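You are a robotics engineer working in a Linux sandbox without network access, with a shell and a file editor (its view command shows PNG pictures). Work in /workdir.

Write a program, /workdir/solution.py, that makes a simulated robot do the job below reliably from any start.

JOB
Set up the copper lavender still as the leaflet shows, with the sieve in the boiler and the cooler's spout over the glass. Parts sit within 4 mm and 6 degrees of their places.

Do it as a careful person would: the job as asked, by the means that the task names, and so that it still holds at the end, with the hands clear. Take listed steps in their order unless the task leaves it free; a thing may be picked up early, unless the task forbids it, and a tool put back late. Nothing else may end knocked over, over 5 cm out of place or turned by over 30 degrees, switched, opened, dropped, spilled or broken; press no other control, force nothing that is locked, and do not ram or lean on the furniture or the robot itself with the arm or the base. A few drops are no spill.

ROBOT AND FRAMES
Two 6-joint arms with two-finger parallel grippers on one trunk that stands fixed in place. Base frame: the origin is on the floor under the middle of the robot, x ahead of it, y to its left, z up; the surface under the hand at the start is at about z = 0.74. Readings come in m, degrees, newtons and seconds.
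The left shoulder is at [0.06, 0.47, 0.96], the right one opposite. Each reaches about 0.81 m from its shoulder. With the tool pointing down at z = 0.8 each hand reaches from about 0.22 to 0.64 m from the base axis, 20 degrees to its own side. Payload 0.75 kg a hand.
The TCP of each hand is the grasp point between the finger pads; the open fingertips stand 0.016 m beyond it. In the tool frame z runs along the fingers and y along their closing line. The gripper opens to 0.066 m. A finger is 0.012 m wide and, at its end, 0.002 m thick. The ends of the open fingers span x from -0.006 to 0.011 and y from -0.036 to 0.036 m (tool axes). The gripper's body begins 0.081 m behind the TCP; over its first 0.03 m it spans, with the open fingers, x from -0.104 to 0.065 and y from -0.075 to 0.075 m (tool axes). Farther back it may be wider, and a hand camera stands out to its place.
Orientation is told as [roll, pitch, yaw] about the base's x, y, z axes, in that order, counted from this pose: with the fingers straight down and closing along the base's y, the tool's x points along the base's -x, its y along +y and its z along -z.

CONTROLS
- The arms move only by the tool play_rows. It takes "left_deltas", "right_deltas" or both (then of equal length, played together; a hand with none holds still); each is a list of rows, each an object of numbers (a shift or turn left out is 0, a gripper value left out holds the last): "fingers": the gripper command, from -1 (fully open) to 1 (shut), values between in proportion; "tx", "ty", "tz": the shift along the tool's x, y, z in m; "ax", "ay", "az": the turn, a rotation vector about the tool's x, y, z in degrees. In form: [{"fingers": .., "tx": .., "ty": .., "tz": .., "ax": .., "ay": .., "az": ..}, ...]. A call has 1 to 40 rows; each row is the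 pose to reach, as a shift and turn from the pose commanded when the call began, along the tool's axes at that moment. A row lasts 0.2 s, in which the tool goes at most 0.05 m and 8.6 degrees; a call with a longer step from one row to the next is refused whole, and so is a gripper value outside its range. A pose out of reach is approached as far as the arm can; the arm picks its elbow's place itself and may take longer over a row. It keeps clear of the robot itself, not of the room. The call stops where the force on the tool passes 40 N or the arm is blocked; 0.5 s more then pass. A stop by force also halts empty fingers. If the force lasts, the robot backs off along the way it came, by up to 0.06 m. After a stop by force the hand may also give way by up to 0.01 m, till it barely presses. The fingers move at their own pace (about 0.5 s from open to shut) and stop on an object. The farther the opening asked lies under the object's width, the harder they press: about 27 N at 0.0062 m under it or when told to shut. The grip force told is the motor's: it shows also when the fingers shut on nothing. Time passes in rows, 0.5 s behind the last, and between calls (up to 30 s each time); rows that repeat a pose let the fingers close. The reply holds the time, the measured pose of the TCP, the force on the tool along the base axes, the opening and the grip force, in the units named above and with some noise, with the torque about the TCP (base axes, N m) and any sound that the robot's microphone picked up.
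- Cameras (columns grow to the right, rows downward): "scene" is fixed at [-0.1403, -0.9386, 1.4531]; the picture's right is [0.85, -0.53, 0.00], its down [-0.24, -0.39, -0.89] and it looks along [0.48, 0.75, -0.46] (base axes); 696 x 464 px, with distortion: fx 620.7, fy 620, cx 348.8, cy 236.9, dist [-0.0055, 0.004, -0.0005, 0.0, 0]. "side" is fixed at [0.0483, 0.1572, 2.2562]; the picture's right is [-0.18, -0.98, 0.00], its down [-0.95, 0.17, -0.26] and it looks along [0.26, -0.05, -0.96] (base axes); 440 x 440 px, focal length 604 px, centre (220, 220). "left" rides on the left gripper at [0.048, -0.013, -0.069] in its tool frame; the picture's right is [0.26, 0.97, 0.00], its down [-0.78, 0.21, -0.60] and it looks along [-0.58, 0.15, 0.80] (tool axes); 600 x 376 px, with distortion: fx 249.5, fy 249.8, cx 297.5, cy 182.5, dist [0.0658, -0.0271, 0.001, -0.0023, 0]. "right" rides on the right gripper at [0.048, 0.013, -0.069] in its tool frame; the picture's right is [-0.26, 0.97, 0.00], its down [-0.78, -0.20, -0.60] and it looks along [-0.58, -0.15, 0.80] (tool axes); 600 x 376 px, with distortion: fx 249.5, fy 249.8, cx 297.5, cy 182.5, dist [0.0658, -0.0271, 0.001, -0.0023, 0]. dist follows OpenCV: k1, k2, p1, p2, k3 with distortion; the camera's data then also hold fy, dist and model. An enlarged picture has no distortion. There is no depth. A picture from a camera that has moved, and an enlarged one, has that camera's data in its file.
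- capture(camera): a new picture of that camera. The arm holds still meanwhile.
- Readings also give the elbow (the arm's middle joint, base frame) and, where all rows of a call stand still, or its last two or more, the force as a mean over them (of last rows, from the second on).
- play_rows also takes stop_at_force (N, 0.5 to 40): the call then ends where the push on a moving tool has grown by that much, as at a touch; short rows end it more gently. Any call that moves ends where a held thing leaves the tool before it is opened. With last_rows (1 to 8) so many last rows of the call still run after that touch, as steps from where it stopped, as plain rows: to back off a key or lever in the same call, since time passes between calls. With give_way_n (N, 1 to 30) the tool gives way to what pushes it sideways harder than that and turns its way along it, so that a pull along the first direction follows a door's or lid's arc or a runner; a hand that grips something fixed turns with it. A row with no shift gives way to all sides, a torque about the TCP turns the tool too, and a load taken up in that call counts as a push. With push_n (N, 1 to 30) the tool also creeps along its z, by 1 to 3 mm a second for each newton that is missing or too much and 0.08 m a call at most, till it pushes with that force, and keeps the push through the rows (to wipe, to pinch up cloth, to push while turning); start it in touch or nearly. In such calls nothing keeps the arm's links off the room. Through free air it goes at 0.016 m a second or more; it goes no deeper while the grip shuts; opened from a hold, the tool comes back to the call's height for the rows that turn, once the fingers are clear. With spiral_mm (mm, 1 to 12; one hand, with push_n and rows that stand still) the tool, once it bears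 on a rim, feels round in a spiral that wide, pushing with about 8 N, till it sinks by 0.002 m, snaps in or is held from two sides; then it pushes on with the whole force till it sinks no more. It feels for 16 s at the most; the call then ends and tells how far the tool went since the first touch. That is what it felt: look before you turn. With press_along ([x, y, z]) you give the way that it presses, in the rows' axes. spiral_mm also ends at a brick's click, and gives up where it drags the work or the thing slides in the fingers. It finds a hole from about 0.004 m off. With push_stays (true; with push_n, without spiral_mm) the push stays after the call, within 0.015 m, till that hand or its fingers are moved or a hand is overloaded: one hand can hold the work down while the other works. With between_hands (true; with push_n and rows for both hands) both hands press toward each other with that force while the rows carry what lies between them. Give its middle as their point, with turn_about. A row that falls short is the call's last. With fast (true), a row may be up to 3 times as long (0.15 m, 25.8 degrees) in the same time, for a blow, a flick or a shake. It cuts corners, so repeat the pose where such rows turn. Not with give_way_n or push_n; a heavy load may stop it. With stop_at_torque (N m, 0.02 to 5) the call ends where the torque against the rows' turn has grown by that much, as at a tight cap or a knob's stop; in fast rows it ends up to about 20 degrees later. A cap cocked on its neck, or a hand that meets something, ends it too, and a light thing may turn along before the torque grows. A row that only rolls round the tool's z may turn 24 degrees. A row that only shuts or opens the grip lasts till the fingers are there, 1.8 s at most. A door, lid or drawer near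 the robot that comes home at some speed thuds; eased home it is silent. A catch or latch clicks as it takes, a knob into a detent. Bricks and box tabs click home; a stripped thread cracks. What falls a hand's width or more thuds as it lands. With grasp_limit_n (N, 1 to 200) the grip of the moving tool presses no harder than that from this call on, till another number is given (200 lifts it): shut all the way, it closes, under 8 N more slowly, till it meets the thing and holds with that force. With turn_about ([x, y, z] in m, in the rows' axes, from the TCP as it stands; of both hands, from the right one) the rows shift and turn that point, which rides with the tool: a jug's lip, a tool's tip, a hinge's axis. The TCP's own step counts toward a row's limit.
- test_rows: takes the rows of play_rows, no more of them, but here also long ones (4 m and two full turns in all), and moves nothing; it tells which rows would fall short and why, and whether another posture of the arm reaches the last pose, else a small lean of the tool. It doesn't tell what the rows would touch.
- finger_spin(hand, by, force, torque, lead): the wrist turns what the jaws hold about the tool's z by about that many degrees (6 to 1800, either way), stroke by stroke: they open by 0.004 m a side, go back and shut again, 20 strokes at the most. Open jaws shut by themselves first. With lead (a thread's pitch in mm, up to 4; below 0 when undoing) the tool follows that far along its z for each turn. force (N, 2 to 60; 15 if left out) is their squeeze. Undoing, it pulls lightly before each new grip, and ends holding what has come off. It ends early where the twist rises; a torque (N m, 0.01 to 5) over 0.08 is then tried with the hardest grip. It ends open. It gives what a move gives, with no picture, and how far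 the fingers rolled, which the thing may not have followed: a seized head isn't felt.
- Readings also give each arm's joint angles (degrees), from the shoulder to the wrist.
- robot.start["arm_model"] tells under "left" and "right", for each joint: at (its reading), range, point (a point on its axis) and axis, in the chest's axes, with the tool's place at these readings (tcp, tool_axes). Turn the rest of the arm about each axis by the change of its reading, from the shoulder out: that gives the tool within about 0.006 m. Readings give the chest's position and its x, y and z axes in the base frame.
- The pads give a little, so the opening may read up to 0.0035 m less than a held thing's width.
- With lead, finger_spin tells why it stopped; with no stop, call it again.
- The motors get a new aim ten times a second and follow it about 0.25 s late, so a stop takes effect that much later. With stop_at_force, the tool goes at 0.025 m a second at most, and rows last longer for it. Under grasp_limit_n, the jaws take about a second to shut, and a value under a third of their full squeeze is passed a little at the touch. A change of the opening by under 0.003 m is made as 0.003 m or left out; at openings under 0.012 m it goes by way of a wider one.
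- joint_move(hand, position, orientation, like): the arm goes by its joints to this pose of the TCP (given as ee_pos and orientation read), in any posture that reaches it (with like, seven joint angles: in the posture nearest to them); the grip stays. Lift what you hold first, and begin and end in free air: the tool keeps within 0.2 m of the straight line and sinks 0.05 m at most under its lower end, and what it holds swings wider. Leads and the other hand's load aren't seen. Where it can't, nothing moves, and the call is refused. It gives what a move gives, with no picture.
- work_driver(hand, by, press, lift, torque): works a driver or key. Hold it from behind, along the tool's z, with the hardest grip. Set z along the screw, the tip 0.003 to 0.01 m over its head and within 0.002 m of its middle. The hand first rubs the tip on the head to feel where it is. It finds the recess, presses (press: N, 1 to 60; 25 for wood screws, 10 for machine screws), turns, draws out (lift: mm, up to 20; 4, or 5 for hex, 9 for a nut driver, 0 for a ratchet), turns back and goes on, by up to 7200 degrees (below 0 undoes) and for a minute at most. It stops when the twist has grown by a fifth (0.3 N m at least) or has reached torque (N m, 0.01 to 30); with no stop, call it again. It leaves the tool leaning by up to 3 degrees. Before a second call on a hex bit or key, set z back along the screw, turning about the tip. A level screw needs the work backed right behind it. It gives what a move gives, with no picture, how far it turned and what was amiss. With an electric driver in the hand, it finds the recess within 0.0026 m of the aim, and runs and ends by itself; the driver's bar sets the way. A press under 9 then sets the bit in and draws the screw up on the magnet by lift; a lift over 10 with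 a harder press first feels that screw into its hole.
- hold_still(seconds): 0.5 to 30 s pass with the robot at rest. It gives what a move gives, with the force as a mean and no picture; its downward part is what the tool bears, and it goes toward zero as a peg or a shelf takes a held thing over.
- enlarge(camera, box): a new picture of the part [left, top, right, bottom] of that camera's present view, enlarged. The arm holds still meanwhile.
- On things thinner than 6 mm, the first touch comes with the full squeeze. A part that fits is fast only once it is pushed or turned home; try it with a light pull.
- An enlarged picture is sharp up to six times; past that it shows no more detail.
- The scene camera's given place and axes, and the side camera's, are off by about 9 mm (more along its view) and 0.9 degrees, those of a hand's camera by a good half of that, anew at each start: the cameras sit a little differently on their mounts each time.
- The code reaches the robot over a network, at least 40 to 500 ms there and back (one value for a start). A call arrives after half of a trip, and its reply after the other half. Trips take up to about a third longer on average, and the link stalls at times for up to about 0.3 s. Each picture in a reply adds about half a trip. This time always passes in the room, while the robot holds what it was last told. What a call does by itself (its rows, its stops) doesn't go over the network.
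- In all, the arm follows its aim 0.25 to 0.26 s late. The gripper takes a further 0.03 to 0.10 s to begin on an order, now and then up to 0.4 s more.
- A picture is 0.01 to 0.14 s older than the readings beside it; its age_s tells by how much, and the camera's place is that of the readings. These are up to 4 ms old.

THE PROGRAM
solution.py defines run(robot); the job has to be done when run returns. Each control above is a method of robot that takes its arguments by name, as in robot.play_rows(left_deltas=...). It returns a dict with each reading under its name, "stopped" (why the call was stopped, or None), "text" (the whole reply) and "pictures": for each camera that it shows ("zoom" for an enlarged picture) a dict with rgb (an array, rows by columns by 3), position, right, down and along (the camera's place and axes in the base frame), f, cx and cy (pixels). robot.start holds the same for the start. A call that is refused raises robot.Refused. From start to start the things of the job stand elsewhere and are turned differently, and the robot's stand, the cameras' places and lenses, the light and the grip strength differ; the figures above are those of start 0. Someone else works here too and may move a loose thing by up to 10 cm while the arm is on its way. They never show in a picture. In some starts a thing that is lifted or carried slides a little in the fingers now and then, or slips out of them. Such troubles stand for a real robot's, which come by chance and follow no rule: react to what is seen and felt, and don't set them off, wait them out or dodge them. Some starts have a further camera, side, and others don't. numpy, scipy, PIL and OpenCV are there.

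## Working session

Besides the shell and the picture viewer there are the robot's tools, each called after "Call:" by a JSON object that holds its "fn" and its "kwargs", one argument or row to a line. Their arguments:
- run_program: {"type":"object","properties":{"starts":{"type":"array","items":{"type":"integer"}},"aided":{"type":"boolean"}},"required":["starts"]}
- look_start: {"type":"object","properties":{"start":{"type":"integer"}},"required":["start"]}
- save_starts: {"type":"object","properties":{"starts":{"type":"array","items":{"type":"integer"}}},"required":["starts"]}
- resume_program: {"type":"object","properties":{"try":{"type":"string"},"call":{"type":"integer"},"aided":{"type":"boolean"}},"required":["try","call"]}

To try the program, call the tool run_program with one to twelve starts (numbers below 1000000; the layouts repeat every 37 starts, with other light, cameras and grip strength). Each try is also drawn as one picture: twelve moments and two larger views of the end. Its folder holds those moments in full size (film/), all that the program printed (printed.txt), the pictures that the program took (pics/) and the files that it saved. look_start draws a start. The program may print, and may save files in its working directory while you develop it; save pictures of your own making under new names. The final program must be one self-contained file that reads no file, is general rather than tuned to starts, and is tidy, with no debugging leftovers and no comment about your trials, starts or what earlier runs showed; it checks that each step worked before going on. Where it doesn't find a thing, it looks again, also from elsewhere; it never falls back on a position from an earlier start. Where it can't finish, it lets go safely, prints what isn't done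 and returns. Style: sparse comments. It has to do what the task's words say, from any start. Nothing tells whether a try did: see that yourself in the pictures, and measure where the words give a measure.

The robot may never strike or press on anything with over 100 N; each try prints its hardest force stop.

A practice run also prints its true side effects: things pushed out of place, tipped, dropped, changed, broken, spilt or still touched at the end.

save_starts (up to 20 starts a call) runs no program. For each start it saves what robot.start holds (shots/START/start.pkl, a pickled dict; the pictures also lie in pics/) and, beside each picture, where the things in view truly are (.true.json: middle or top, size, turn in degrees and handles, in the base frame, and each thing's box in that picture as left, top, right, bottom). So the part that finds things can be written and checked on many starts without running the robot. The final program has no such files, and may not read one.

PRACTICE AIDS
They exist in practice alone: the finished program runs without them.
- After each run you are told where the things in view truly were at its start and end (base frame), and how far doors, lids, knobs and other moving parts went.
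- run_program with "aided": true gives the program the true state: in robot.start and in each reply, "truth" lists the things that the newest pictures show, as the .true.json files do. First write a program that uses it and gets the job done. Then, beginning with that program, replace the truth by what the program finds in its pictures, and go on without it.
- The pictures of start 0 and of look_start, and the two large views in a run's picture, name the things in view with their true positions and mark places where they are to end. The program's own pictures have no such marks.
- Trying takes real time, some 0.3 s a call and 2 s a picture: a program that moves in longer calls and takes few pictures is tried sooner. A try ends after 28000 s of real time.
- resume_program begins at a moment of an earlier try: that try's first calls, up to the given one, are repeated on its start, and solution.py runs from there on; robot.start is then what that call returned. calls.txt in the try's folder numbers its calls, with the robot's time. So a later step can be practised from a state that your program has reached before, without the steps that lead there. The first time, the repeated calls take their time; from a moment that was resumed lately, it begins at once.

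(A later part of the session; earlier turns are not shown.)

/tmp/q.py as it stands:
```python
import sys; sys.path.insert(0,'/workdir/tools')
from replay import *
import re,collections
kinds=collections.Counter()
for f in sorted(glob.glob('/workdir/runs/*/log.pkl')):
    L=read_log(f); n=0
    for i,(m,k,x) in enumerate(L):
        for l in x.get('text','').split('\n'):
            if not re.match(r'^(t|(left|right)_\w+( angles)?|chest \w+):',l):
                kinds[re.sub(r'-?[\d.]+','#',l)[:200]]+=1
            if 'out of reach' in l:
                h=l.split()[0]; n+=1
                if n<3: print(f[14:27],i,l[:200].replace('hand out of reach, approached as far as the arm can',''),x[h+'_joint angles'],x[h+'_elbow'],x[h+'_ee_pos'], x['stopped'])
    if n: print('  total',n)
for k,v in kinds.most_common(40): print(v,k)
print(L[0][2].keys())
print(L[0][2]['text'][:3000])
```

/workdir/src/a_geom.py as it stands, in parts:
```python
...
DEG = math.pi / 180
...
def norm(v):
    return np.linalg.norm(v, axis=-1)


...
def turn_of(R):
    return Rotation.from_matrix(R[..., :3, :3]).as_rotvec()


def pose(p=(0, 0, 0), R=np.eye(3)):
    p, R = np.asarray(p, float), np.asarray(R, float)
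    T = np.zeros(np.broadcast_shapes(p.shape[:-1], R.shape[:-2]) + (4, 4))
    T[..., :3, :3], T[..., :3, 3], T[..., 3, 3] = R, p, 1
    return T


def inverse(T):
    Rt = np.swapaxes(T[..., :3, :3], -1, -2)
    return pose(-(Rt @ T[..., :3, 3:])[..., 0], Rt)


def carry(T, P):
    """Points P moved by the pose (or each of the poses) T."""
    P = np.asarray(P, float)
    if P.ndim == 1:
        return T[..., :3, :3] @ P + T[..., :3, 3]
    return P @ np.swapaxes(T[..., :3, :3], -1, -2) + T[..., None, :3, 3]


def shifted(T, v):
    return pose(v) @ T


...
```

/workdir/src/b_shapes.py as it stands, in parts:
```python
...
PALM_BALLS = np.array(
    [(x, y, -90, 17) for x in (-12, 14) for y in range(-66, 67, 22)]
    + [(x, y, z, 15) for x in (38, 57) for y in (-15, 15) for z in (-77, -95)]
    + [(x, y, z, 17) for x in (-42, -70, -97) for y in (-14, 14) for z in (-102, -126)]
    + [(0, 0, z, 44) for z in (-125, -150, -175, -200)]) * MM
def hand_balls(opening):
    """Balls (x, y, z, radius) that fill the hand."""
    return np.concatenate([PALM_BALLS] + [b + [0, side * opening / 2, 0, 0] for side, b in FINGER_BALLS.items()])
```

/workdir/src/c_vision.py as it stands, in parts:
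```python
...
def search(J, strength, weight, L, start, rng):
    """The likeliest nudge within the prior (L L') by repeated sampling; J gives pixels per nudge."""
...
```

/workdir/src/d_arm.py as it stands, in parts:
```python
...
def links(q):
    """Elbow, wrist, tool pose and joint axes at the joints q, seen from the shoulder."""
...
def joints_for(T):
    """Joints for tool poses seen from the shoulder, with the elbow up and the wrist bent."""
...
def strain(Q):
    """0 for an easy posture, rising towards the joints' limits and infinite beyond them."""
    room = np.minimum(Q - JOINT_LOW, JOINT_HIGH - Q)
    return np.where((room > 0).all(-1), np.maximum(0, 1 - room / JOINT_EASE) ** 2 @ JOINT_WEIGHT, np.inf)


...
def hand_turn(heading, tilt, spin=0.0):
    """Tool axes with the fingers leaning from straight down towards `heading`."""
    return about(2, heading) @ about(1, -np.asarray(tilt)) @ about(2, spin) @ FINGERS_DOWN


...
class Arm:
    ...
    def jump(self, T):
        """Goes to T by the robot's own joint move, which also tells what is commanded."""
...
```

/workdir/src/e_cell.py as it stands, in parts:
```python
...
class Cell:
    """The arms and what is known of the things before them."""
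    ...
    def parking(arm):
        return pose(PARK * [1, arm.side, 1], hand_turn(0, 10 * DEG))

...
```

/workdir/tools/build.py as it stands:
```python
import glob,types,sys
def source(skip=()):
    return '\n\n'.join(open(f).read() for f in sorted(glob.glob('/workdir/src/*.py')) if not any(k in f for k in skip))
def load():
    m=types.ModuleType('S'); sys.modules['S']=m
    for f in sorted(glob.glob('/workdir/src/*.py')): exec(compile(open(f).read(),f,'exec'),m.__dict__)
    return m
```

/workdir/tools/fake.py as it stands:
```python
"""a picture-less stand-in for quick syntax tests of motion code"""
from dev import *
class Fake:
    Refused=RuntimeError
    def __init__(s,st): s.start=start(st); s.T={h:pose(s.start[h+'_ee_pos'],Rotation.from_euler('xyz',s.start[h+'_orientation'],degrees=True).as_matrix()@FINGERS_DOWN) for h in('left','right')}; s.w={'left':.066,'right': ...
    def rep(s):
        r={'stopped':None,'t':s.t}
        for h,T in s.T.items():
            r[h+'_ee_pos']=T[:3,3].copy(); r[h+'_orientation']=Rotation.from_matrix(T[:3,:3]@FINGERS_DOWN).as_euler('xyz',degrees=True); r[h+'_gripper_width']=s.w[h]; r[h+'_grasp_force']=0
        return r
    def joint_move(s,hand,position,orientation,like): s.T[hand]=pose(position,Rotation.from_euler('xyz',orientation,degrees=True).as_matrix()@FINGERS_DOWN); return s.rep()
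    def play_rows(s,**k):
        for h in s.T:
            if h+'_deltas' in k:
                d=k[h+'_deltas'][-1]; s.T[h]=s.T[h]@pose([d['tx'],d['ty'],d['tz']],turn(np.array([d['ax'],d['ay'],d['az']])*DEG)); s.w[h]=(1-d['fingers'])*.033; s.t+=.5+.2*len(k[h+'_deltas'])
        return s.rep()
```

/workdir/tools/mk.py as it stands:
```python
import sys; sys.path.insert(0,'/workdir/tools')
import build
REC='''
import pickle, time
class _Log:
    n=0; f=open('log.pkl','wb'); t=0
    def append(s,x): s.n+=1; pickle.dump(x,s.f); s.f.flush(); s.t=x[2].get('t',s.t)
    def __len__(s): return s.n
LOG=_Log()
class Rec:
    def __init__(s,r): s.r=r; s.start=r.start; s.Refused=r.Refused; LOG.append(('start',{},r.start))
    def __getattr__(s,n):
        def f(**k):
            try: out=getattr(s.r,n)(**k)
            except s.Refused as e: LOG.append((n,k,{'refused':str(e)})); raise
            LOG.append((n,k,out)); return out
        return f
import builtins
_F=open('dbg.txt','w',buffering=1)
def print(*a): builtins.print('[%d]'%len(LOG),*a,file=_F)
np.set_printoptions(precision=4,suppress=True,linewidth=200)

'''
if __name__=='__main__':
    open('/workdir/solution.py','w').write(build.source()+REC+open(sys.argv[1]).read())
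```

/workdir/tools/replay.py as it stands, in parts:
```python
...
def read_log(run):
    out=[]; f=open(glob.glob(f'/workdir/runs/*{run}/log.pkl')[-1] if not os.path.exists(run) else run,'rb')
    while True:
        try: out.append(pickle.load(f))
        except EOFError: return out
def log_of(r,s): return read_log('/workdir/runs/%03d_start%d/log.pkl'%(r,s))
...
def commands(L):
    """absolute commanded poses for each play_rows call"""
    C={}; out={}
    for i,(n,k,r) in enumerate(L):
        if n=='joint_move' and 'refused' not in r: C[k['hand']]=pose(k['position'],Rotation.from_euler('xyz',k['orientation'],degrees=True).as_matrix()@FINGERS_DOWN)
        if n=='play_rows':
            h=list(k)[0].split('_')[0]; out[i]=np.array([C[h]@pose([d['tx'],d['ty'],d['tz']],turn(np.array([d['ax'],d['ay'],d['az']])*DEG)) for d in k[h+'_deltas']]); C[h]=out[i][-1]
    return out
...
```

```bash
cd /workdir; cat src/g_plan.py
```

```text
# ---------------------------------------------------------------- choosing grips

SET_DOWN_COST, ROLL_COST, DEAD_END_COST = 6.0, 0.25, 40.0
DROPS = [0.0, 0.003, 0.006, 0.009, 0.012, 0.015, 0.019]
AROUND = np.arange(0, 360, 10) * DEG


def wide_for(width):
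    return np.minimum(FULL_OPENING, width + 0.028)


class Grips:
    """Ways to hold a part, as tool poses in its frame. The grips of one row differ only by a turn about
    the axis of a round part, so it can be picked by one of them and put down by another."""

    def __init__(self, rows):
        self.G, self.width, self.cost = map(np.array, zip(*rows))


def hand_room(shape, G, opening, back):
    balls = hand_balls(opening)
    batches = (carry(g, balls[:, :3] - EZ * back) for g in np.array_split(G, len(G) // 300 + 1))
    return np.concatenate([(shape.distance(P.reshape(-1, 3)).reshape(P.shape[:2]) - balls[:, 3]).min(1)
                           for P in batches])


@functools.lru_cache(maxsize=None)
def all_grips(kind):
    tilts, rows = np.arange(-170, 190, 5 if kind.round else 10) * DEG, []
    tilt, heading = grid(tilts, AROUND)
    for radius, middle, axis, reach, cost in kind.grips:
        width, base = 2 * radius * MM, pose(np.array(middle) * MM, swing(EZ, axis))
        G = base @ pose(R=hand_turn(heading, tilt)) @ pose(-np.array([PAD_X, 0, reach]) * MM)
        G = G.reshape(len(tilts), -1, 4, 4) if kind.round else G[:, None]
        G = G[hand_room(kind.shape, G[:, 0], width + 0.002, 0) > 0]
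        room = np.min([hand_room(kind.shape, G[:, 0], wide_for(width), back) for back in (0, 0.012, 0.03, 0.05)], 0)
        rows += [(g, width, cost + 2 * max(0, 1 - r / 0.005)) for g, r in zip(G, room) if r > 0.002]
    return Grips(rows)


def present_grip(arm):
    spins = pose(R=about(2, AROUND if arm.held.kind.round else [0]))
    return Grips([(spins @ inverse(arm.held.T), arm.opening + 0.001, 0.0)])


def tightness(clear):
    return np.where(clear > 0.0012, 5 * np.maximum(0, 1 - clear / 0.012) ** 2, np.inf)


def blindness(cell, arm, T):
    """From 0 to 1, how little of the still the camera shows above the fingers at the tool poses T."""
    still = [cell.stand] + [part for part in cell.parts.values() if part.seated]
    marks = np.concatenate([carry(b.world(), thinned(b.shape.skin(0.01), 0.025)) for b in still])
    Q = carry(inverse(T @ arm.mount.T), marks)
    x, y = np.moveaxis(Q[..., :2] / np.maximum(Q[..., 2:], 1e-3), -1, 0)
    shown = (np.abs(x) < 1.1) & (y > -0.68) & (y < -0.25)
    return np.exp(-(shown * (0.2 / norm(Q)) ** 2).sum(1) / 12)


class Stop:
    """A place among the things where a part lies or may be put. At its seat, it may be let go `drop` above it."""

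    def __init__(self, cell, part, T, things, is_seat=False, drop=0.0):
        self.cell, self.kind, self.T, self.things = cell, part.kind, T, things
        self.is_seat, self.drop = is_seat, drop
        self.extra = 500 * drop if is_seat else SET_DOWN_COST
        self.deep = carry(T, part.shape.corners)[:, 2].min() > TABLE_Z + 0.02 or part.kind is NECK
        self.lift = part.kind.clear + 0.015 if self.deep else 0.02
        self.onward, self.known = 0.0, {}

    def costs(self, arm, grips):
        """For each grip, what it costs the arm to pick or put down the part here, and the wrist's roll."""
        if (arm, grips) not in self.known:
            self.known[arm, grips] = [a.reshape(grips.G.shape[:2]) for a in self.work_out(arm, grips)]
        return self.known[arm, grips]

    def work_out(self, arm, grips):
        T = shifted(self.T, EZ * self.drop)
        tool, width = (T @ grips.G).reshape(-1, 4, 4), np.repeat(grips.width, grips.G.shape[1])
        cost = np.where(tool[:, 2, 2] < 0.15, 0.0, np.inf)
        ways = [(0, 0, 1.0), (0.025, 0, 0.5), (0.055, 0, 0.3), (0, self.lift / 2, 0.5), (0, self.lift, 0.5)]
        joints = np.zeros((len(ways), len(tool), 6))
        for Q, (back, up, weight) in zip(joints, ways):
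            live = np.isfinite(cost)
            if live.any():
                Q[live] = arm.joints(shifted(tool[live] @ pose(-EZ * back), EZ * up))
                cost[live] += weight * strain(Q[live]) + 3 * norm(Q[live] - joints[0, live]) ** 2
        for Q, (back, up, weight) in zip(joints, ways):
            opening = width if up else np.minimum(wide_for(width), width + 0.005 + (back / 3 if self.is_seat else 1))
            for w in np.unique(opening):
                live = np.isfinite(cost) & (opening == w)
                if live.any():
                    cost[live] += weight * tightness(arm_gap(arm, Q[live], w, self.things))
        live = np.isfinite(cost)
        if live.any():
            lever = norm((carry(T, self.kind.balance) - carry(tool[live], GRIP_POINT))[:, :2])
            cost[live] += (lever / 0.035) ** 2
            if self.deep:
                cost[live] += 3 * blindness(self.cell, arm, shifted(tool[live], EZ * self.lift / 2))
        return cost, joints[0, :, 5]

    def least(self):
        grips = all_grips(self.kind)
        return min((self.costs(arm, grips)[0].min(1) + grips.cost).min() for arm in self.cell.arms)


class Hop:
    """The cheapest way to take a part to the stop `end`, from the stop `start` or else from where it is held.
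    `total` counts the way onward too."""

    def __init__(self, arms, grips, start, end):
        self.total, self.start, self.end = np.inf, start, end
        for arm in arms:
            a, roll_a = start.costs(arm, grips) if start else (np.zeros((1, 1)), arm.q[None, 5:])
            b, roll_b = end.costs(arm, grips)
            for row in np.nonzero(np.isfinite(a.min(1) + b.min(1)))[0]:
                total = (np.add.outer(a[row], b[row]) + ROLL_COST * np.subtract.outer(roll_a[row], roll_b[row]) ** 2
                         + grips.cost[row] + end.extra + end.onward)
                i, j = np.unravel_index(total.argmin(), total.shape)
                if total[i, j] < self.total:
                    self.total, self.arm, self.width = total[i, j], arm, grips.width[row]
                    self.grip, self.tool_at_end = grips.G[row, i], end.T @ grips.G[row, j]


def free_spots(cell, part):
    """Level places, clear of other things, that the arms reach easily."""
    x, y = grid(np.arange(-0.22, 0.13, 0.02), np.arange(-0.5, 0.5, 0.02))
    spots = carry(cell.board.T, np.c_[x, y, 0 * x])
    r = np.abs(part.shape.corners - part.shape.centre).max() + 0.008
    heights = np.array([ground(cell, spots + [dx, dy, 0]) for dx in (-r, r) for dy in (-r, r)])
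    spots[:, 2] = heights[0]
    spots = spots[(np.ptp(heights, axis=0) == 0) & (spots[:, 2] < TABLE_Z + 0.02)]
    posts = [carry(cell.board.T, s.at) for s in BOARD.solids[1:]]
    marks = np.concatenate([carry(b.world(), b.shape.skin(0.01)) for b in cell.things([part, cell.board])] + [posts])
    room = cKDTree(marks[:, :2]).query(spots[:, :2])[0] - r
    reach = np.array([norm((spots - arm.shoulder)[:, :2]) for arm in cell.arms])
    chosen = []
    for wish in (np.abs(reach[0] - 0.45), np.abs(reach[1] - 0.45), reach.max(0) - 0.5):
        cost = 8 * wish + 2 * norm(spots - part.centre()) + 25 * np.maximum(0.07 - room, 0) + 100 * (room < 0.02)
        for _ in range(2):
            chosen.append(spots[cost.argmin()])
            cost[norm(spots - chosen[-1]) < 0.08] += 10
    return thinned(np.array(chosen), 0.03)


def set_downs(cell, part, attitude):
    """Poses in which the part can be put down on the way, turned by `attitude` and any yaw."""
    upright = attitude[2, 2] == 1
    if part.kind is NECK and upright:
        return [cell.board.T @ NECK_ON_POSTS]
    turns = about(2, np.arange(0, 360, 360 if upright and part.kind.round else 60) * DEG) @ attitude
    return resting(cell, part.shape, free_spots(cell, part), turns)


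def seat_of(cell, name, parts=None):
    """Where the part belongs, going by where its support is."""
    kind, parts = KIT[name], parts or cell.parts
    if kind is not NECK:
        support = cell.stand if kind.on == "stand" else parts[kind.on]
        return pose(carry(support.world(), kind.seat[:3, 3]), cell.stand.T[:3, :3] @ kind.seat[:3, :3])
    a = carry(parts["cooling coil"].world(), np.array([0, 0, 82.3]) * MM)
    b = carry(parts["onion head"].world(), np.array([0, 0, 48.2]) * MM)
    R = about(2, math.atan2(b[1] - a[1], b[0] - a[0]))
    return pose((a + b) / 2 - R @ np.array([67.5, 0, 19]) * MM, R)


def at_its_turn(cell, part):
    """The part's seat, and the obstacles, as they will be once the parts before it are in place."""
    before = {}
    for name in list(KIT)[:list(KIT).index(part.name)]:
        before[name] = Part(name, seat_of(cell, name, before))
    rest = [b for b in cell.obstacles([part]) if b.name not in before]
    return seat_of(cell, part.name, before), rest + list(before.values())


def hemmed_in(cell, part):
    """Whether the growing still will make a loose part much harder to pick."""
    if norm((part.centre() - cell.stand.centre())[:2]) > 0.22:
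        return False
    later = Stop(cell, part, part.T, at_its_turn(cell, part)[1]).least()
    return later > 5 and later > Stop(cell, part, part.T, cell.obstacles([part])).least() + 3


def plan(cell, part, aside=False):
    """The first hop of the cheapest way to bring the part to its seat, set down on the way if need be.
    With `aside` it is to be set down in any case, where it can be fetched from at its turn."""
    now, every = cell.obstacles([part]), all_grips(part.kind)
    seat, things = at_its_turn(cell, part) if aside else (seat_of(cell, part.name), now)
    held = cell.busy.held is part
    here = None if held else Stop(cell, part, part.T, now)
    arms, grips = ([cell.busy], present_grip(cell.busy)) if held else (cell.arms, every)
    stops = [Stop(cell, part, seat, things, True, drop) for drop in DROPS[:None if part.kind is BURNER else 1]]
    hops = [] if aside else [Hop(arms, grips, here, stop) for stop in stops]
    least = min([stop.least() + stop.extra for stop in stops] + [DEAD_END_COST])
    if least == DEAD_END_COST and not held:
        raise Trouble(f"the place of the {part.name} is out of reach")
    upside_down = part.world()[2, 2] < -0.3
    for attitude, worth_it in ((np.eye(3), least + SET_DOWN_COST),
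                               (about(0, math.pi / 2), least + 2 * SET_DOWN_COST if upside_down else DEAD_END_COST),
                               (part.world()[:3, :3], 1e3 if held else np.inf)):
        if min([hop.total for hop in hops] + [np.inf]) > worth_it:
            further = [Stop(cell, part, T, now + [b for b in things if aside and b not in now])
                       for T in set_downs(cell, part, attitude)]
            for stop in further:
                stop.onward = min([Hop(cell.arms, every, stop, s).total for s in stops] + [DEAD_END_COST])
                hops.append(Hop(arms, grips, here, stop))
            stops += further
    best = min(hops, key=lambda hop: hop.total)
    if not np.isfinite(best.total):
        raise Trouble(f"no grip brings the {part.name} to its place")
    tilt = lambda T: "%.0f%s" % (angle(T[:3, 2], -EZ) / DEG, "u" if T[2, 0] < 0 else "o")  #dbg
    print("plan", part.name, "held" * held, best.arm.name, "seat" if best.end.is_seat else "set down %s tilt %.0f" % (best.end.T[:3, 3].round(2), angle(best.end.T[:3, 2], EZ) / DEG), "cost %.1f" % best.total, "width %.0f" % (best.width / MM), "tilts", tilt(part.world() @ best.grip), tilt(best.tool_at_end), "drop", best.end.drop, (best.arm.joints(part.world() @ best.grip) / DEG).round()[[2, 5]], (best.arm.joints(best.tool_at_end) / DEG).round()[[2, 5]])  #dbg
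    return best
```

```bash
cd /workdir/tools; export OMP_NUM_THREADS=1 OPENBLAS_NUM_THREADS=1; sed -i 's/    for i,(m,k,x) in enumerate(L):/    if len(L)<2 or len(L[0])!=3: continue\n    for i,(m,k,x) in enumerate(L):/' /tmp/q.py; python /tmp/q.py 2>&1 | cut -c1-330
```

```text
012_start34/l 386 left : row 19 (row 19: the arm would meet the robot's body; short by 0.005 m and 0.0 degrees) [75.8, 43.7, 0.0, 79.1, -56.3, 56.1, -75.8] [0.1221, 0.2279, 1.1359] [0.3277, -0.0254, 0.8355] None
012_start34/l 389 left : row 5 (row 5: the arm would meet the robot's body; short by 0.008 m and 0.0 degrees) [76.3, 42.7, 0.0, 80.5, -56.1, 56.8, -76.4] [0.118, 0.2301, 1.1399] [0.3219, -0.0209, 0.8379] None
  total 135
1176 taken
1034 right joints allow a turn about the tool's z of: [#, #]
1024 # times; it has an f, cx and cy of its own
976 left joints allow a turn about the tool's z of: [#, #]
367 left_mean force: [#, #, #]
367 right_mean force: [#, #, #]
89 left hand out of reach, approached as far as the arm can: row # (row #: the arm would meet the robot's body; short by # m and # degrees)
45 left hand out of reach, approached as far as the arm can: row # (row #: joint # at its end (# is at the shoulder); short by # m and # degrees)
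1 left hand out of reach, approached as far as the arm can: row # (row #: the arm is stretched; short by # m and # degrees)
1 stopped in row # (right hand): the held thing left the tool; the commanded pose is now the measured one
1 stopped in row # (left hand): the held thing left the tool; the commanded pose is now the measured one
dict_keys(['stopped', 'text', 't', 'left_ee_pos', 'left_orientation', 'left_contact_force', 'left_torque', 'left_gripper_width', 'left_grasp_force', 'left_joint angles', 'left_elbow', 'right_ee_pos', 'right_orientation', 'right_contact_force', 'right_torque', 'right_gripper_width', 'right_grasp_force', 'right_joint angles', 'rig
t: 0.0
left_ee_pos: [0.3187, 0.1534, 1.0184]
left_orientation: [0.7, 0.5, -0.2]
left_contact_force: [-0.1, 0.0, 0.1]
left_torque: [-0.01, -0.03, -0.02]
left_gripper_width: 0.0661
left_grasp_force: 0.2
left_joint angles: [50.8, 10.5, 0.0, 84.5, 0.0, 85.9, 50.5]
left_elbow: [0.1308, 0.3819, 1.244]
right_ee_pos: [0.3252, -0.1368, 0.9897]
right_orientation: [-0.8, 0.4, 0.2]
right_contact_force: [-0.5, -0.4, -1.2]
right_torque: [-0.01, 0.0, -0.01]
right_gripper_width: 0.0661
right_grasp_force: 0.1
right_joint angles: [51.5, 14.5, 0.0, 84.4, -0.1, 82.0, 51.3]
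right_elbow: [0.142, -0.366, 1.2359]
chest position: [-0.0001, 0.0002, 0.9602]
chest axes: [[1.0, 0.0, 0.0], [0.0, 1.0, 0.0], [0.0, 0.0, 1.0]]
```

```bash
cd /workdir/tools; export OMP_NUM_THREADS=1 OPENBLAS_NUM_THREADS=1; cat > /tmp/q.py <<'E'
import sys; sys.path.insert(0,'/workdir/tools')
from replay import *
L=log_of(12,34); C=commands(L)
st=L[0][2]; sh=np.array(st['chest position'])+st['arm_model']['left']['point'][1]; print(sh)
for i in (383,386,389):
  for k,T in enumerate(C[i]):
    q=joints_for(shifted(T,-sh)); e,w,_,_=links(q)
    print(i,k+1,T[:3,3].round(3),(q/DEG).round(1),(e+sh).round(3),(w+sh).round(3))
  print([l for l in L[i][2]['text'].split('\n') if 'reach' in l or 'allow' in l])
E
python /tmp/q.py
```

```text
[0.0599 0.4701 0.96  ]
383 1 [0.634 0.056 0.817] [-39.8  59.   53.   34.3  25.6 136.6] [0.281 0.286 1.063] [0.495 0.108 0.951]
383 2 [0.634 0.056 0.822] [-39.8  58.5  53.1  33.8  26.  137.1] [0.28  0.287 1.066] [0.495 0.108 0.956]
383 3 [0.634 0.056 0.832] [-39.8  57.4  53.3  32.9  26.8 138.2] [0.279 0.288 1.072] [0.495 0.108 0.966]
383 4 [0.633 0.056 0.837] [-39.8  56.8  53.3  32.4  27.2 138.7] [0.278 0.289 1.074] [0.494 0.108 0.971]
383 5 [0.633 0.056 0.837] [-39.8  56.8  53.3  32.4  27.2 138.7] [0.278 0.289 1.074] [0.494 0.108 0.971]
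383 6 [0.633 0.056 0.837] [-39.8  56.8  53.3  32.4  27.2 138.7] [0.278 0.289 1.074] [0.494 0.108 0.971]
383 7 [0.632 0.058 0.827] [-39.8  57.7  53.2  32.4  27.4 138.8] [0.279 0.288 1.07 ] [0.495 0.108 0.963]
["left joints allow a turn about the tool's z of: [30.0, -310.0]"]
386 1 [0.633 0.055 0.837] [-39.9  56.9  53.4  32.5  27.1 138.6] [0.278 0.288 1.074] [0.494 0.108 0.97 ]
386 2 [0.633 0.056 0.85 ] [-39.9  55.6  53.3  31.4  28.3 139.9] [0.276 0.29  1.08 ] [0.493 0.108 0.983]
386 3 [0.632 0.057 0.875] [-39.9  53.2  53.   29.2  30.6 142.4] [0.272 0.293 1.092] [0.493 0.108 1.008]
386 4 [0.631 0.057 0.887] [-39.9  52.   52.9  28.   31.8 143.7] [0.269 0.295 1.098] [0.492 0.109 1.02 ]
386 5 [0.627 0.055 0.886] [-40.3  51.9  53.3  28.7  32.1 142.7] [0.268 0.293 1.098] [0.488 0.106 1.02 ]
386 6 [0.616 0.047 0.883] [-41.7  51.5  54.2  29.7  33.  140.2] [0.263 0.289 1.1  ] [0.478 0.097 1.019]
386 7 [0.597 0.036 0.878] [-43.9  50.8  55.8  31.4  34.5 136.2] [0.255 0.283 1.103] [0.462 0.084 1.018]
386 8 [0.571 0.023 0.873] [-46.7  49.9  57.9  33.6  36.4 130.8] [0.243 0.275 1.108] [0.439 0.067 1.016]
386 9 [0.541 0.009 0.867] [-50.2  48.9  60.4  36.2  38.8 124.4] [0.23  0.266 1.113] [0.411 0.049 1.014]
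386 10 [ 0.507 -0.004  0.862] [-54.1  47.7  63.1  39.2  41.4 117.2] [0.214 0.258 1.118] [0.378 0.031 1.011]
386 11 [ 0.471 -0.014  0.859] [-58.1  46.4  66.   42.2  44.1 109.7] [0.196 0.251 1.124] [0.343 0.015 1.009]
386 12 [ 0.437 -0.022  0.857] [-62.2  45.2  68.9  45.3  46.9 102.2] [0.179 0.245 1.129] [0.307 0.003 1.007]
386 13 [ 0.405 -0.027  0.857] [-66.   44.   71.7  48.3  49.5  95. ] [0.162 0.241 1.134] [ 0.272 -0.006  1.004]
386 14 [ 0.377 -0.03   0.858] [-69.5  43.   74.2  50.9  51.8  88.6] [0.147 0.238 1.139] [ 0.241 -0.012  1.002]
386 15 [ 0.355 -0.031  0.859] [-72.3  42.1  76.3  53.1  53.8  83.2] [0.134 0.236 1.143] [ 0.214 -0.015  1.   ]
386 16 [ 0.338 -0.032  0.861] [-74.5  41.4  77.8  54.8  55.2  79.2] [0.125 0.236 1.146] [ 0.195 -0.016  0.999]
386 17 [ 0.328 -0.032  0.862] [-75.9  41.   78.8  55.8  56.1  76.7] [0.119 0.236 1.147] [ 0.182 -0.017  0.998]
386 18 [ 0.324 -0.032  0.863] [-76.3  40.8  79.1  56.1  56.5  75.9] [0.117 0.236 1.148] [ 0.178 -0.017  0.998]
386 19 [ 0.332 -0.028  0.84 ] [-75.4  43.7  78.3  56.5  55.9  76.1] [0.123 0.228 1.136] [ 0.187 -0.018  0.977]
386 20 [ 0.347 -0.03   0.825] [-73.8  46.3  76.5  57.3  54.4  76.2] [0.132 0.222 1.124] [ 0.202 -0.02   0.962]
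386 21 [ 0.362 -0.03   0.81 ] [-72.2  48.8  74.8  58.1  52.8  76.4] [0.141 0.218 1.113] [ 0.217 -0.02   0.947]
386 22 [ 0.369 -0.03   0.804] [-71.5  49.9  74.   58.4  52.2  76.4] [0.145 0.216 1.108] [ 0.224 -0.02   0.94 ]
386 23 [ 0.369 -0.03   0.804] [-71.5  49.9  74.   58.4  52.2  76.4] [0.145 0.216 1.108] [ 0.224 -0.02   0.94 ]
386 24 [ 0.369 -0.03   0.804] [-71.5  49.9  74.   58.4  52.2  76.4] [0.145 0.216 1.108] [ 0.224 -0.02   0.94 ]
386 25 [ 0.368 -0.033  0.812] [-71.7  49.   74.1  58.2  52.1  76.3] [0.143 0.218 1.112] [ 0.222 -0.021  0.949]
["left hand out of reach, approached as far as the arm can: row 19 (row 19: the arm would meet the robot's body; short by 0.005 m and 0.0 degrees)", "left joints allow a turn about the tool's z of: [0.0, 0.0]"]
389 1 [ 0.334 -0.029  0.842] [-75.4  43.6  78.3  57.   56.   75.8] [0.123 0.228 1.136] [ 0.187 -0.018  0.977]
389 2 [ 0.337 -0.029  0.838] [-75.   44.2  78.   57.2  55.5  75.8] [0.125 0.227 1.133] [ 0.191 -0.018  0.974]
389 3 [ 0.347 -0.029  0.828] [-73.9  45.8  77.1  57.8  54.4  75.7] [0.131 0.224 1.127] [ 0.201 -0.019  0.964]
389 4 [ 0.359 -0.03   0.816] [-72.6  47.8  75.7  58.4  53.   76.1] [0.138 0.22  1.117] [ 0.213 -0.019  0.952]
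389 5 [ 0.368 -0.03   0.806] [-71.6  49.5  74.5  58.9  52.   76.2] [0.144 0.217 1.11 ] [ 0.223 -0.019  0.942]
389 6 [ 0.372 -0.03   0.802] [-71.2  50.1  74.   59.1  51.6  76.3] [0.146 0.216 1.107] [ 0.226 -0.019  0.938]
389 7 [ 0.372 -0.03   0.802] [-71.2  50.1  74.   59.1  51.6  76.3] [0.146 0.216 1.107] [ 0.226 -0.019  0.938]
389 8 [ 0.372 -0.03   0.802] [-71.2  50.1  74.   59.1  51.6  76.3] [0.146 0.216 1.107] [ 0.226 -0.019  0.938]
389 9 [ 0.37  -0.033  0.811] [-71.5  49.1  74.2  58.8  51.7  76.1] [0.144 0.218 1.112] [ 0.224 -0.02   0.947]
["left hand out of reach, approached as far as the arm can: row 5 (row 5: the arm would meet the robot's body; short by 0.008 m and 0.0 degrees)", "left joints allow a turn about the tool's z of: [0.0, 0.0]"]
```

View /workdir/start0/pics/000_scene.png

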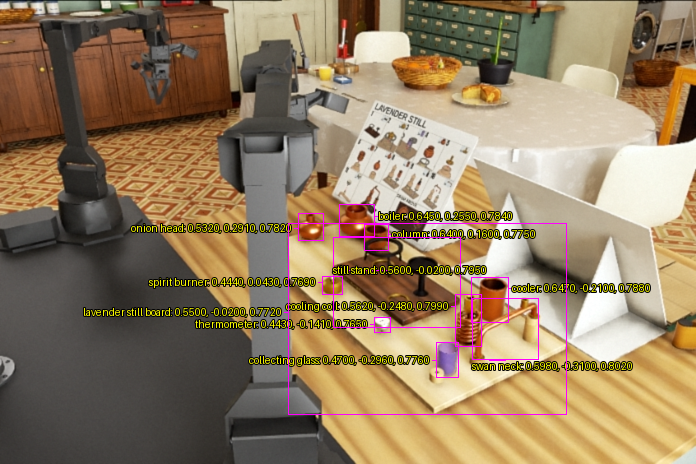

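View /workdir/start0/pics/000_side.png

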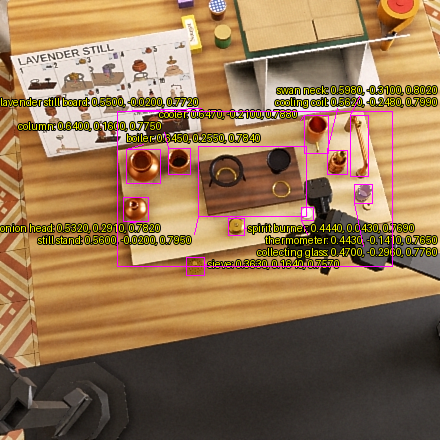

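```bash
cd /workdir; cat > tools/x7.py <<'E'
def run(robot):
    rng=np.random.default_rng(1); out=[]
    cell=Cell(robot)
    for arm in cell.arms: arm.jump(cell.parking(arm))
    n=0
    while n<420:
        arm=cell.arms[n%2]
        y,z=rng.uniform(-0.15,0.6)*arm.side,rng.uniform(0.76,1.0)
        to=np.array([0.35,y,z])-arm.shoulder
        R=hand_turn(math.atan2(to[1],to[0])+rng.uniform(-90,90)*DEG,rng.uniform(-25,90)*DEG,rng.uniform(-180,180)*DEG)
        xs=np.arange(0.50,0.185,-0.01)
        T=pose(np.c_[xs,0*xs+y,0*xs+z],R)
        Q=joints_for(shifted(T,-arm.shoulder))
        ok=np.isfinite(strain(Q))
        if not ok[:18].all(): continue
        m=len(ok) if ok.all() else np.argmin(ok)
        Q=np.r_[arm.q+np.outer(np.linspace(0,1,9)[1:-1],Q[0]-arm.q),Q[:m]]
        deltas=[]
        for M in links(Q)[2]:
            D=inverse(arm.command)@M
            deltas.append(dict(zip(("tx","ty","tz","ax","ay","az"),np.r_[D[:3,3],turn_of(D)/DEG].tolist())))
        try: r=robot.test_rows(**{arm.name+'_deltas':deltas})
        except robot.Refused as e: print('refused',e); n+=1; continue
        out.append((arm.name,arm.shoulder,Q,r['text'])); n+=1
        if n<4: builtins.print(r['text'][:600])
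    pickle.dump(out,open('body.pkl','wb'))
E
python tools/mk.py tools/x7.py
```

```text
(no output)
```

Call:
{"fn": "run_program", "kwargs": {
  "starts": [34]
}}

```text
start 34: the program ran to its end; ended at 215 s after 422 calls; force stops 0; side effects: none; picture: runs/013_start34/film.png
truly, at the start (base frame, m): spirit burner middle [0.505, 0.099, 0.769], turned -176.0 degrees; boiler middle [0.694, 0.198, 0.784], turned -21.0 degrees; sieve middle [0.414, 0.179, 0.757], turned -173.0 degrees; column middle [0.64, 0.063, 0.775], turned -90.0 degrees; onion head middle [0.533, 0.214, 0.782], turned -127.0 degrees; cooler middle [0.669, -0.311, 0.788], turned -161.0 degrees; cooling coil middle [0.595, -0.31, 0.799], turned -90.0 degrees; swan neck middle [0.647, -0.41, 0.802], turned 180.0 degrees; thermometer middle [0.473, -0.132, 0.765], turned 89.0 degrees; collecting glass middle [0.449, -0.195, 0.776], turned 84.0 degrees
truly, at the end (base frame, m): spirit burner middle [0.505, 0.099, 0.769], turned -176.0 degrees; boiler middle [0.694, 0.198, 0.784], turned -21.0 degrees; sieve middle [0.414, 0.179, 0.757], turned -173.0 degrees; column middle [0.64, 0.063, 0.775], turned -90.0 degrees; onion head middle [0.533, 0.214, 0.782], turned -127.0 degrees; cooler middle [0.669, -0.311, 0.788], turned -161.0 degrees; cooling coil middle [0.595, -0.31, 0.799], turned -90.0 degrees; swan neck middle [0.647, -0.41, 0.802], turned 180.0 degrees; thermometer middle [0.473, -0.132, 0.765], turned 89.0 degrees; collecting glass middle [0.449, -0.195, 0.776], turned 84.0 degrees
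right hand would fall short: row 6, 7, 8, 9, 10, 11, 12, 13, 14, 15, 16, 17, 18, 19, 20, 21, 22, 23, 24, 25, 26, 27, 28, 29, 30, 31, 32, 33, 34, 35, 36, 37, 38, 39 (row 6: joint 6 at its end (1 is at the shoulder); short by 0.013 m and 66.0 degrees; another posture of the arm reaches the last pose)
every row is in reach
right hand would fall short: row 6, 7, 8, 9, 10, 11, 12, 13, 14, 15, 16, 17, 18, 19, 20, 21, 22, 23, 24, 25, 26, 27 (row 6: the arm can't take that pose from this posture; short by 0.013 m and 81.0 degrees; another posture of the arm reaches the last pose)
```

```bash
cd /workdir/tools; export OMP_NUM_THREADS=1 OPENBLAS_NUM_THREADS=1; cat > /tmp/q.py <<'E'
import sys; sys.path.insert(0,'/workdir/tools')
from replay import *
import re,collections
D=pickle.load(open('/workdir/runs/013_start34/body.pkl','rb'))
why=collections.Counter(); rows=[]
for name,sh,Q,t in D:
    m=re.search(r'\(row (\d+): ([^;]*);',t)
    w=m.group(2) if m else 'ok'; why[name,w]+=1
    if m and 'body' in w: rows.append((name,sh,Q,int(m.group(1))-1))
    elif not m: rows.append((name,sh,Q,len(Q)))
    elif 'joint' in w:
        j=int(re.search(r'joint (\d)',w).group(1)); k=int(m.group(1))-1
        if why[name,w]<4: print(name,w,k,(Q[k-1]/DEG).round(),(Q[k]/DEG).round())
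for k,v in why.most_common(): print(v,k)
def sd(P,x0,z0):
    d=np.stack([P[...,0]-x0,P[...,2]-z0],-1)
    return norm(np.maximum(d,0))+np.minimum(d.max(-1),0)
def balls(sh,Q):
    b=hand_balls(0.066); e,w,T,_=links(Q)
    fore=e[:,None]+(w-e)[:,None]*np.linspace(0,0.85,5)[:,None]
    return np.concatenate([carry(T,b[:,:3]),fore],1)+sh,np.r_[b[:,3],[0.04]*5]
B=[(balls(sh,Q),k,len(Q)) for name,sh,Q,k in rows]
best=[]
for x0 in np.arange(0.1,0.3,0.01):
  for z0 in np.arange(0.8,0.98,0.01):
    g=[]
    for (P,r),k,n in B:
        if 8<k<n: g.append((sd(P[k],x0,z0)-r).min())
    best.append((np.std(g),x0,z0,np.mean(g),np.max(g),np.min(g),len(g)))
for b in sorted(best)[:8]: print(np.round(b,3))
pickle.dump(rows,open('/tmp/rows.pkl','wb'))
E
python /tmp/q.py
```

```text
right joint 6 at its end (1 is at the shoulder) 5 [  29.    8.  103.  -59.   81. -104.] [  36.   14.  104.  -71.   79. -123.]
left joint 4 at its end (1 is at the shoulder) 4 [-13.   8. 113.  79.  69.  77.] [-19.  16. 116.  98.  64.  94.]
right joint 6 at its end (1 is at the shoulder) 6 [ 25.   7. 113. -63.  69. -92.] [  31.   12.  115.  -74.   65. -107.]
left joint 4 at its end (1 is at the shoulder) 5 [-28.  23.  97.  86.  50.  57.] [-35.  32.  96. 104.  42.  67.]
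left joint 6 at its end (1 is at the shoulder) 6 [-27.  13. 108.  51.  52.  91.] [-33.  19. 109.  60.  45. 105.]
right joint 6 at its end (1 is at the shoulder) 6 [ 19.   6. 122. -79.  59. -98.] [  23.   11.  126.  -93.   54. -113.]
left joint 6 at its end (1 is at the shoulder) 7 [-45.  43.  80.  53.  71. 103.] [-52.  53.  77.  61.  68. 117.]
left joint 6 at its end (1 is at the shoulder) 7 [ -16.   22.  107.  -51.   34. -129.] [ -20.   28.  108.  -58.   26. -149.]
left joint 4 at its end (1 is at the shoulder) 6 [ 12.  24. 117. -83.  82. -83.] [ 13.  32. 119. -96.  81. -98.]
right joint 4 at its end (1 is at the shoulder) 7 [ -2.  38. 126. 124.  80.  30.] [ -1.  46. 129. 141.  79.  36.]
right joint 4 at its end (1 is at the shoulder) 6 [-29.  25. 119.  90.  78.  68.] [-33.  32. 122. 104.  76.  80.]
right joint 4 at its end (1 is at the shoulder) 7 [  0.  16. 124. 105.  68.  93.] [  1.  22. 127. 120.  64. 107.]
114 ('right', 'ok')
103 ('left', 'ok')
83 ('left', "the arm would meet the robot's body")
69 ('right', "the arm would meet the robot's body")
19 ('left', 'joint 6 at its end (1 is at the shoulder)')
15 ('right', 'joint 6 at its end (1 is at the shoulder)')
6 ('right', 'joint 4 at its end (1 is at the shoulder)')
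4 ('right', "the arm can't take that pose from this posture")
3 ('left', 'joint 4 at its end (1 is at the shoulder)')
2 ('right', 'the arm is stretched')
1 ('left', "the arm can't take that pose from this posture")
1 ('left', 'the arm is stretched')
[  0.016   0.12    0.84    0.04    0.107  -0.032 152.   ]
[  0.016   0.13    0.85    0.028   0.095  -0.042 152.   ]
[  0.016   0.16    0.88   -0.006   0.063  -0.072 152.   ]
[  0.016   0.15    0.87    0.005   0.073  -0.062 152.   ]
[  0.016   0.11    0.83    0.052   0.12   -0.022 152.   ]
[  0.016   0.11    0.84    0.048   0.11   -0.027 152.   ]
[  0.016   0.14    0.86    0.016   0.084  -0.052 152.   ]
[  0.016   0.12    0.85    0.035   0.098  -0.037 152.   ]
```

```bash
cd /workdir/tools; export OMP_NUM_THREADS=1 OPENBLAS_NUM_THREADS=1; cat >> /tmp/q.py <<'E'
x0,z0=0.16,0.88
o=[]
for ((P,r),k,n),row in zip(B,rows):
    if 8<k<n:
        g=sd(P[k],x0,z0)-r; j=g.argmin(); o.append((round(g.min(),3),j,P[k,j].round(3),row[0],(row[2][k]/DEG).round()))
o.sort(key=lambda a:-a[0])
for a in o[:14]+o[-6:]: print(*a)
print(np.percentile([a[0] for a in o],[5,25,50,75,95]), len(PALM_BALLS))
# wraps in logs
mx=0
for f in sorted(glob.glob('/workdir/runs/012*/log.pkl')):
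    L=read_log(f)
    for i,(m,k,x) in enumerate(L):
        if m=='play_rows':
            r=np.array([[d['ax'],d['ay'],d['az']] for d in list(k.values())[0]])
            if len(r)>1 and norm(np.diff(r,axis=0)).max()>30: print(f[14:27],i,norm(r).max().round(),x.get('refused'),x.get('stopped'))
E
python /tmp/q.py | tail -32
```

```text
0.051 32 [0.129 0.399 0.948] left [-51. -40. 158.  43.  93.  65.]
0.044 30 [0.137 0.352 0.941] left [-75. -42. 163.  54.  85.  22.]
0.043 7 [ 0.119 -0.549  0.94 ] right [-92. -23. 161.  50. 100. -61.]
0.038 32 [ 0.135 -0.525  0.935] right [-39. -40. 161.  46.  82.  72.]
0.019 20 [0.156 0.552 0.914] left [ 83.   2. 157. -48. 102. 146.]
0.016 248 [ 0.153 -0.405  0.896] right [ 71.  -8. 155. -38.  94.  39.]
0.011 157 [0.171 0.116 0.817] left [-42.  28. 126. -80.  56. -38.]
0.01 133 [ 0.17  -0.348  0.867] right [ 24.   9. 141.  12.  52. 100.]
0.01 253 [ 0.17  -0.259  0.835] right [ 46.  18. 132.   0.  50.   6.]
0.01 155 [ 0.163 -0.447  0.889] right [  12.  -24.  147.    5.   70. -110.]
0.009 165 [ 0.164 -0.412  0.887] right [ -41.  -12.  157.   42.   78. -152.]
0.009 120 [ 0.169 -0.348  0.878] right [ 10.  -9. 156.  24.  46. 158.]
0.009 136 [0.169 0.588 0.868] left [ 36.  10. 139.  -2.  51. 144.]
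-0.036 36 [ 0.167 -0.664  0.883] right [-66.  29. 145.  69.  61.  19.]
-0.038 37 [ 0.166 -0.08   0.869] right [ 75.  45. 105. -99.  53.  75.]
-0.04 36 [0.144 0.189 0.884] left [ -78.   32.  133.  102.   69. -107.]
-0.042 18 [0.133 0.02  0.84 ] right [ 82.  35. 100. -78.  26. 156.]
-0.047 37 [0.157 0.318 0.873] left [-57.  36. 153. 136.  67. -57.]
-0.072 20 [0.098 0.604 0.823] left [ 88.  23. 146. -43.  68. 108.]
[-0.0304 -0.012  -0.006   0.0003  0.0104] 38
012_start12/l 384 179.0 None None
012_start18/l 77 180.0 None None
012_start18/l 162 178.0 None None
012_start18/l 337 179.0 None None
012_start18/l 378 179.0 None None
012_start5/lo 251 178.0 None None
012_start5/lo 330 179.0 None None
012_start5/lo 354 180.0 None None
012_start8/lo 94 179.0 None None
012_start8/lo 133 178.0 None None
012_start8/lo 209 178.0 None None
012_start8/lo 388 178.0 None None
```

```bash
cd /workdir/tools; export OMP_NUM_THREADS=1 OPENBLAS_NUM_THREADS=1; python replay.py 12 34 780 803 >/dev/null; cp ../view/a.png ../view/b.png; cat dev.py | head -70; cat surv.py
```

```text
import sys,pickle,time,glob,os
sys.path.insert(0,'/workdir/tools')
import build; S=build.load()
from S import *
from truth import truth,start
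from mont import mont
np.set_printoptions(precision=4,suppress=True,linewidth=170)
def overlay(view,edges,scale=2,crop=None,label=None):
    im=cv2.resize(view.rgb,None,fx=scale,fy=scale,interpolation=cv2.INTER_CUBIC)
    for e in edges:
        if e.view is not view or not e.count: continue
        for uv,s in zip(e.uv,e.support()):
            c=(0,255,0) if s>0.35 else ((0,255,255) if s>0.12 else (0,0,255))
            cv2.circle(im,tuple(np.round(((uv+0.5)*scale-0.5)*16).astype(int)),14,c,-1,cv2.LINE_AA,4)
    if crop is not None:
        uv=np.concatenate([e.uv for e in edges if e.view is view and e.count and (crop is True or e.body is crop)])
        c=(uv.max(0)+uv.min(0))/2*scale; h=(uv.max(0)-uv.min(0)).max()*scale*0.56+6
        im=cv2.warpAffine(im,np.array([[2*h/440,0,c[0]-h],[0,2*h/440,c[1]-h]]),(440,440),flags=cv2.INTER_LINEAR|cv2.WARP_INVERSE_MAP)
    if label: cv2.putText(im,label,(4,16),0,0.5,(0,0,0),3); cv2.putText(im,label,(4,16),0,0.5,(255,255,255),1)
    return im
def ray(view,uv):
    xy=cv2.undistortPoints(np.array([[uv]],float),np.array([[view.f[0],0,view.c[0]],[0,view.f[1],view.c[1]],[0,0,1]]),view.dist)[0,0]
    W=view.frame.world(); return W[:3,3],unit(W[:3,:3]@np.r_[xy,1])
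def on_z(view,uv,z):
    o,d=ray(view,uv); return o+d*(z-o[2])/d[2]
def tri(*pairs):
    A=np.zeros((3,3));b=np.zeros(3)
    for v,uv in pairs:
        o,d=ray(v,uv); M=np.eye(3)-np.outer(d,d); A+=M; b+=M@o
    return np.linalg.solve(A,b)
def rectify(view,T,u0,u1,v0,v1,ppm=6,grid=10):
    """plane spanned by T's x (right) and z (up), mm"""
    us=np.arange(u0,u1,1/ppm); vs=np.arange(v1,v0,-1/ppm); U,V=np.meshgrid(us,vs)
    uv=view.project(carry(T,np.stack([U,0*U,V],-1).reshape(-1,3)*MM)).reshape(U.shape+(2,)).astype(np.float32)
    im=cv2.remap(view.rgb,uv,None,cv2.INTER_CUBIC); g=im.copy()
    for u in range(int(np.ceil(u0/grid))*grid,u1,grid): x=int((u-u0)*ppm); cv2.line(g,(x,0),(x,9999),(0,0,255),1); cv2.putText(im,str(u),(x+2,12),0,.4,(0,0,255),1);cv2.putText(g,str(u),(x+2,12),0,.4,(0,0,255),1)
    for v in range(int(np.ceil(v0/grid))*grid,v1,grid): y=int((v1-v)*ppm); cv2.line(g,(0,y),(9999,y),(0,0,255),1); cv2.putText(im,str(v),(2,y-2),0,.4,(0,0,255),1);cv2.putText(g,str(v),(2,y-2),0,.4,(0,0,255),1)
    return cv2.addWeighted(im,.55,g,.45,0)
from fake import *
import S
def true_pose_err(s,body,board):
    t=truth(s); tb=t['lavender still board']['centre'] if 'lavender still board' in t else (.55,-.02); Wt=pose([tb[0],tb[1],.74])@inverse(board.T)
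    if body.name not in t: return None
    c=carry(Wt,body.centre()); ax=(Wt@body.world())[:3,2]
    return (c-t[body.name]['centre'])*1e3, angle(ax,EZ)/DEG, t[body.name]['tilt']
def load_survey(s,run='010'):
    L=pickle.load(open(f'/workdir/runs/{run}_start{s}/log.pkl','rb')); X=L[-1][2]; c=Cell(Fake(s))
    c.board=Body('board',BOARD,X['board']); c.stand=Body('stand',STAND,X['board']@STAND_ON_BOARD); out=[]
    for o in X['V']:
        tool=Frame(o['tool'],cov=o['cov']); vs=[]
        for j,key in((0,o['arm']),(1,'zoom')):
            v=View(L[o['i']+j][2]['pictures'][key],Frame(o['mount'],tool)); v.screens=[Body("finger", FINGERS[k], pose(EY * k * o['opening'] / 2), tool) for k in (-1, 1)]; vs.append(v)
        out.append((o['k'],*vs))
    return c,out
if __name__=='__main__':
  S.print=lambda *a:None
  for s in map(int,sys.argv[2:]):
    c,V=load_survey(s); t=time.time(); S.CANDIDATES.clear(); vs=[z for k,w,z in V if str(k) in sys.argv[1]]
    w,b=tried(c,'swan neck',c.board.T@NECK_ON_POSTS,vs); b.worth=w; c.parts[b.name]=b
    locate(c,list(KIT),vs,spots_near(c,WORK_AREA,1))
    out=[]
    for n,b in c.parts.items():
        e=true_pose_err(s,b,c.board); oth=[f[0] for F in S.CANDIDATES for f in F if f[1].name==n and norm(f[1].centre()-b.centre())>.02]; riv=[f[0] for F in S.CANDIDATES for f in F if f[1].name!=n and norm(f[1].centre()-b.centre())<.025]
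        o='%s %d/%d'%(n.split()[-1][:5],100*b.worth,100*max(oth+riv+[0]))
        if e is not None and (norm(e[0])>3.5 or abs(e[1]-e[2])>3): o+=' BAD %s %.0f/%.0f'%(e[0].round(),e[1],e[2])
        if n=='cooler' and n in truth(s): o+=' yaw %.0f spin %.2f'%((math.atan2(b.T[1,0],b.T[0,0])/DEG-truth(s)[n]['yaw']+270)%360-180,b.spin_seen)
        out.append(o)
    print(s,'%.0fs'%(time.time()-t),', '.join(out))
    for n in KIT:
        if n not in c.parts:
            print('   MISSING',n,[('%.2f'%f[0],norm(true_pose_err(s,f[1],c.board)[0]).round().item()) for F in S.CANDIDATES for f in F if f[1].name==n])
```

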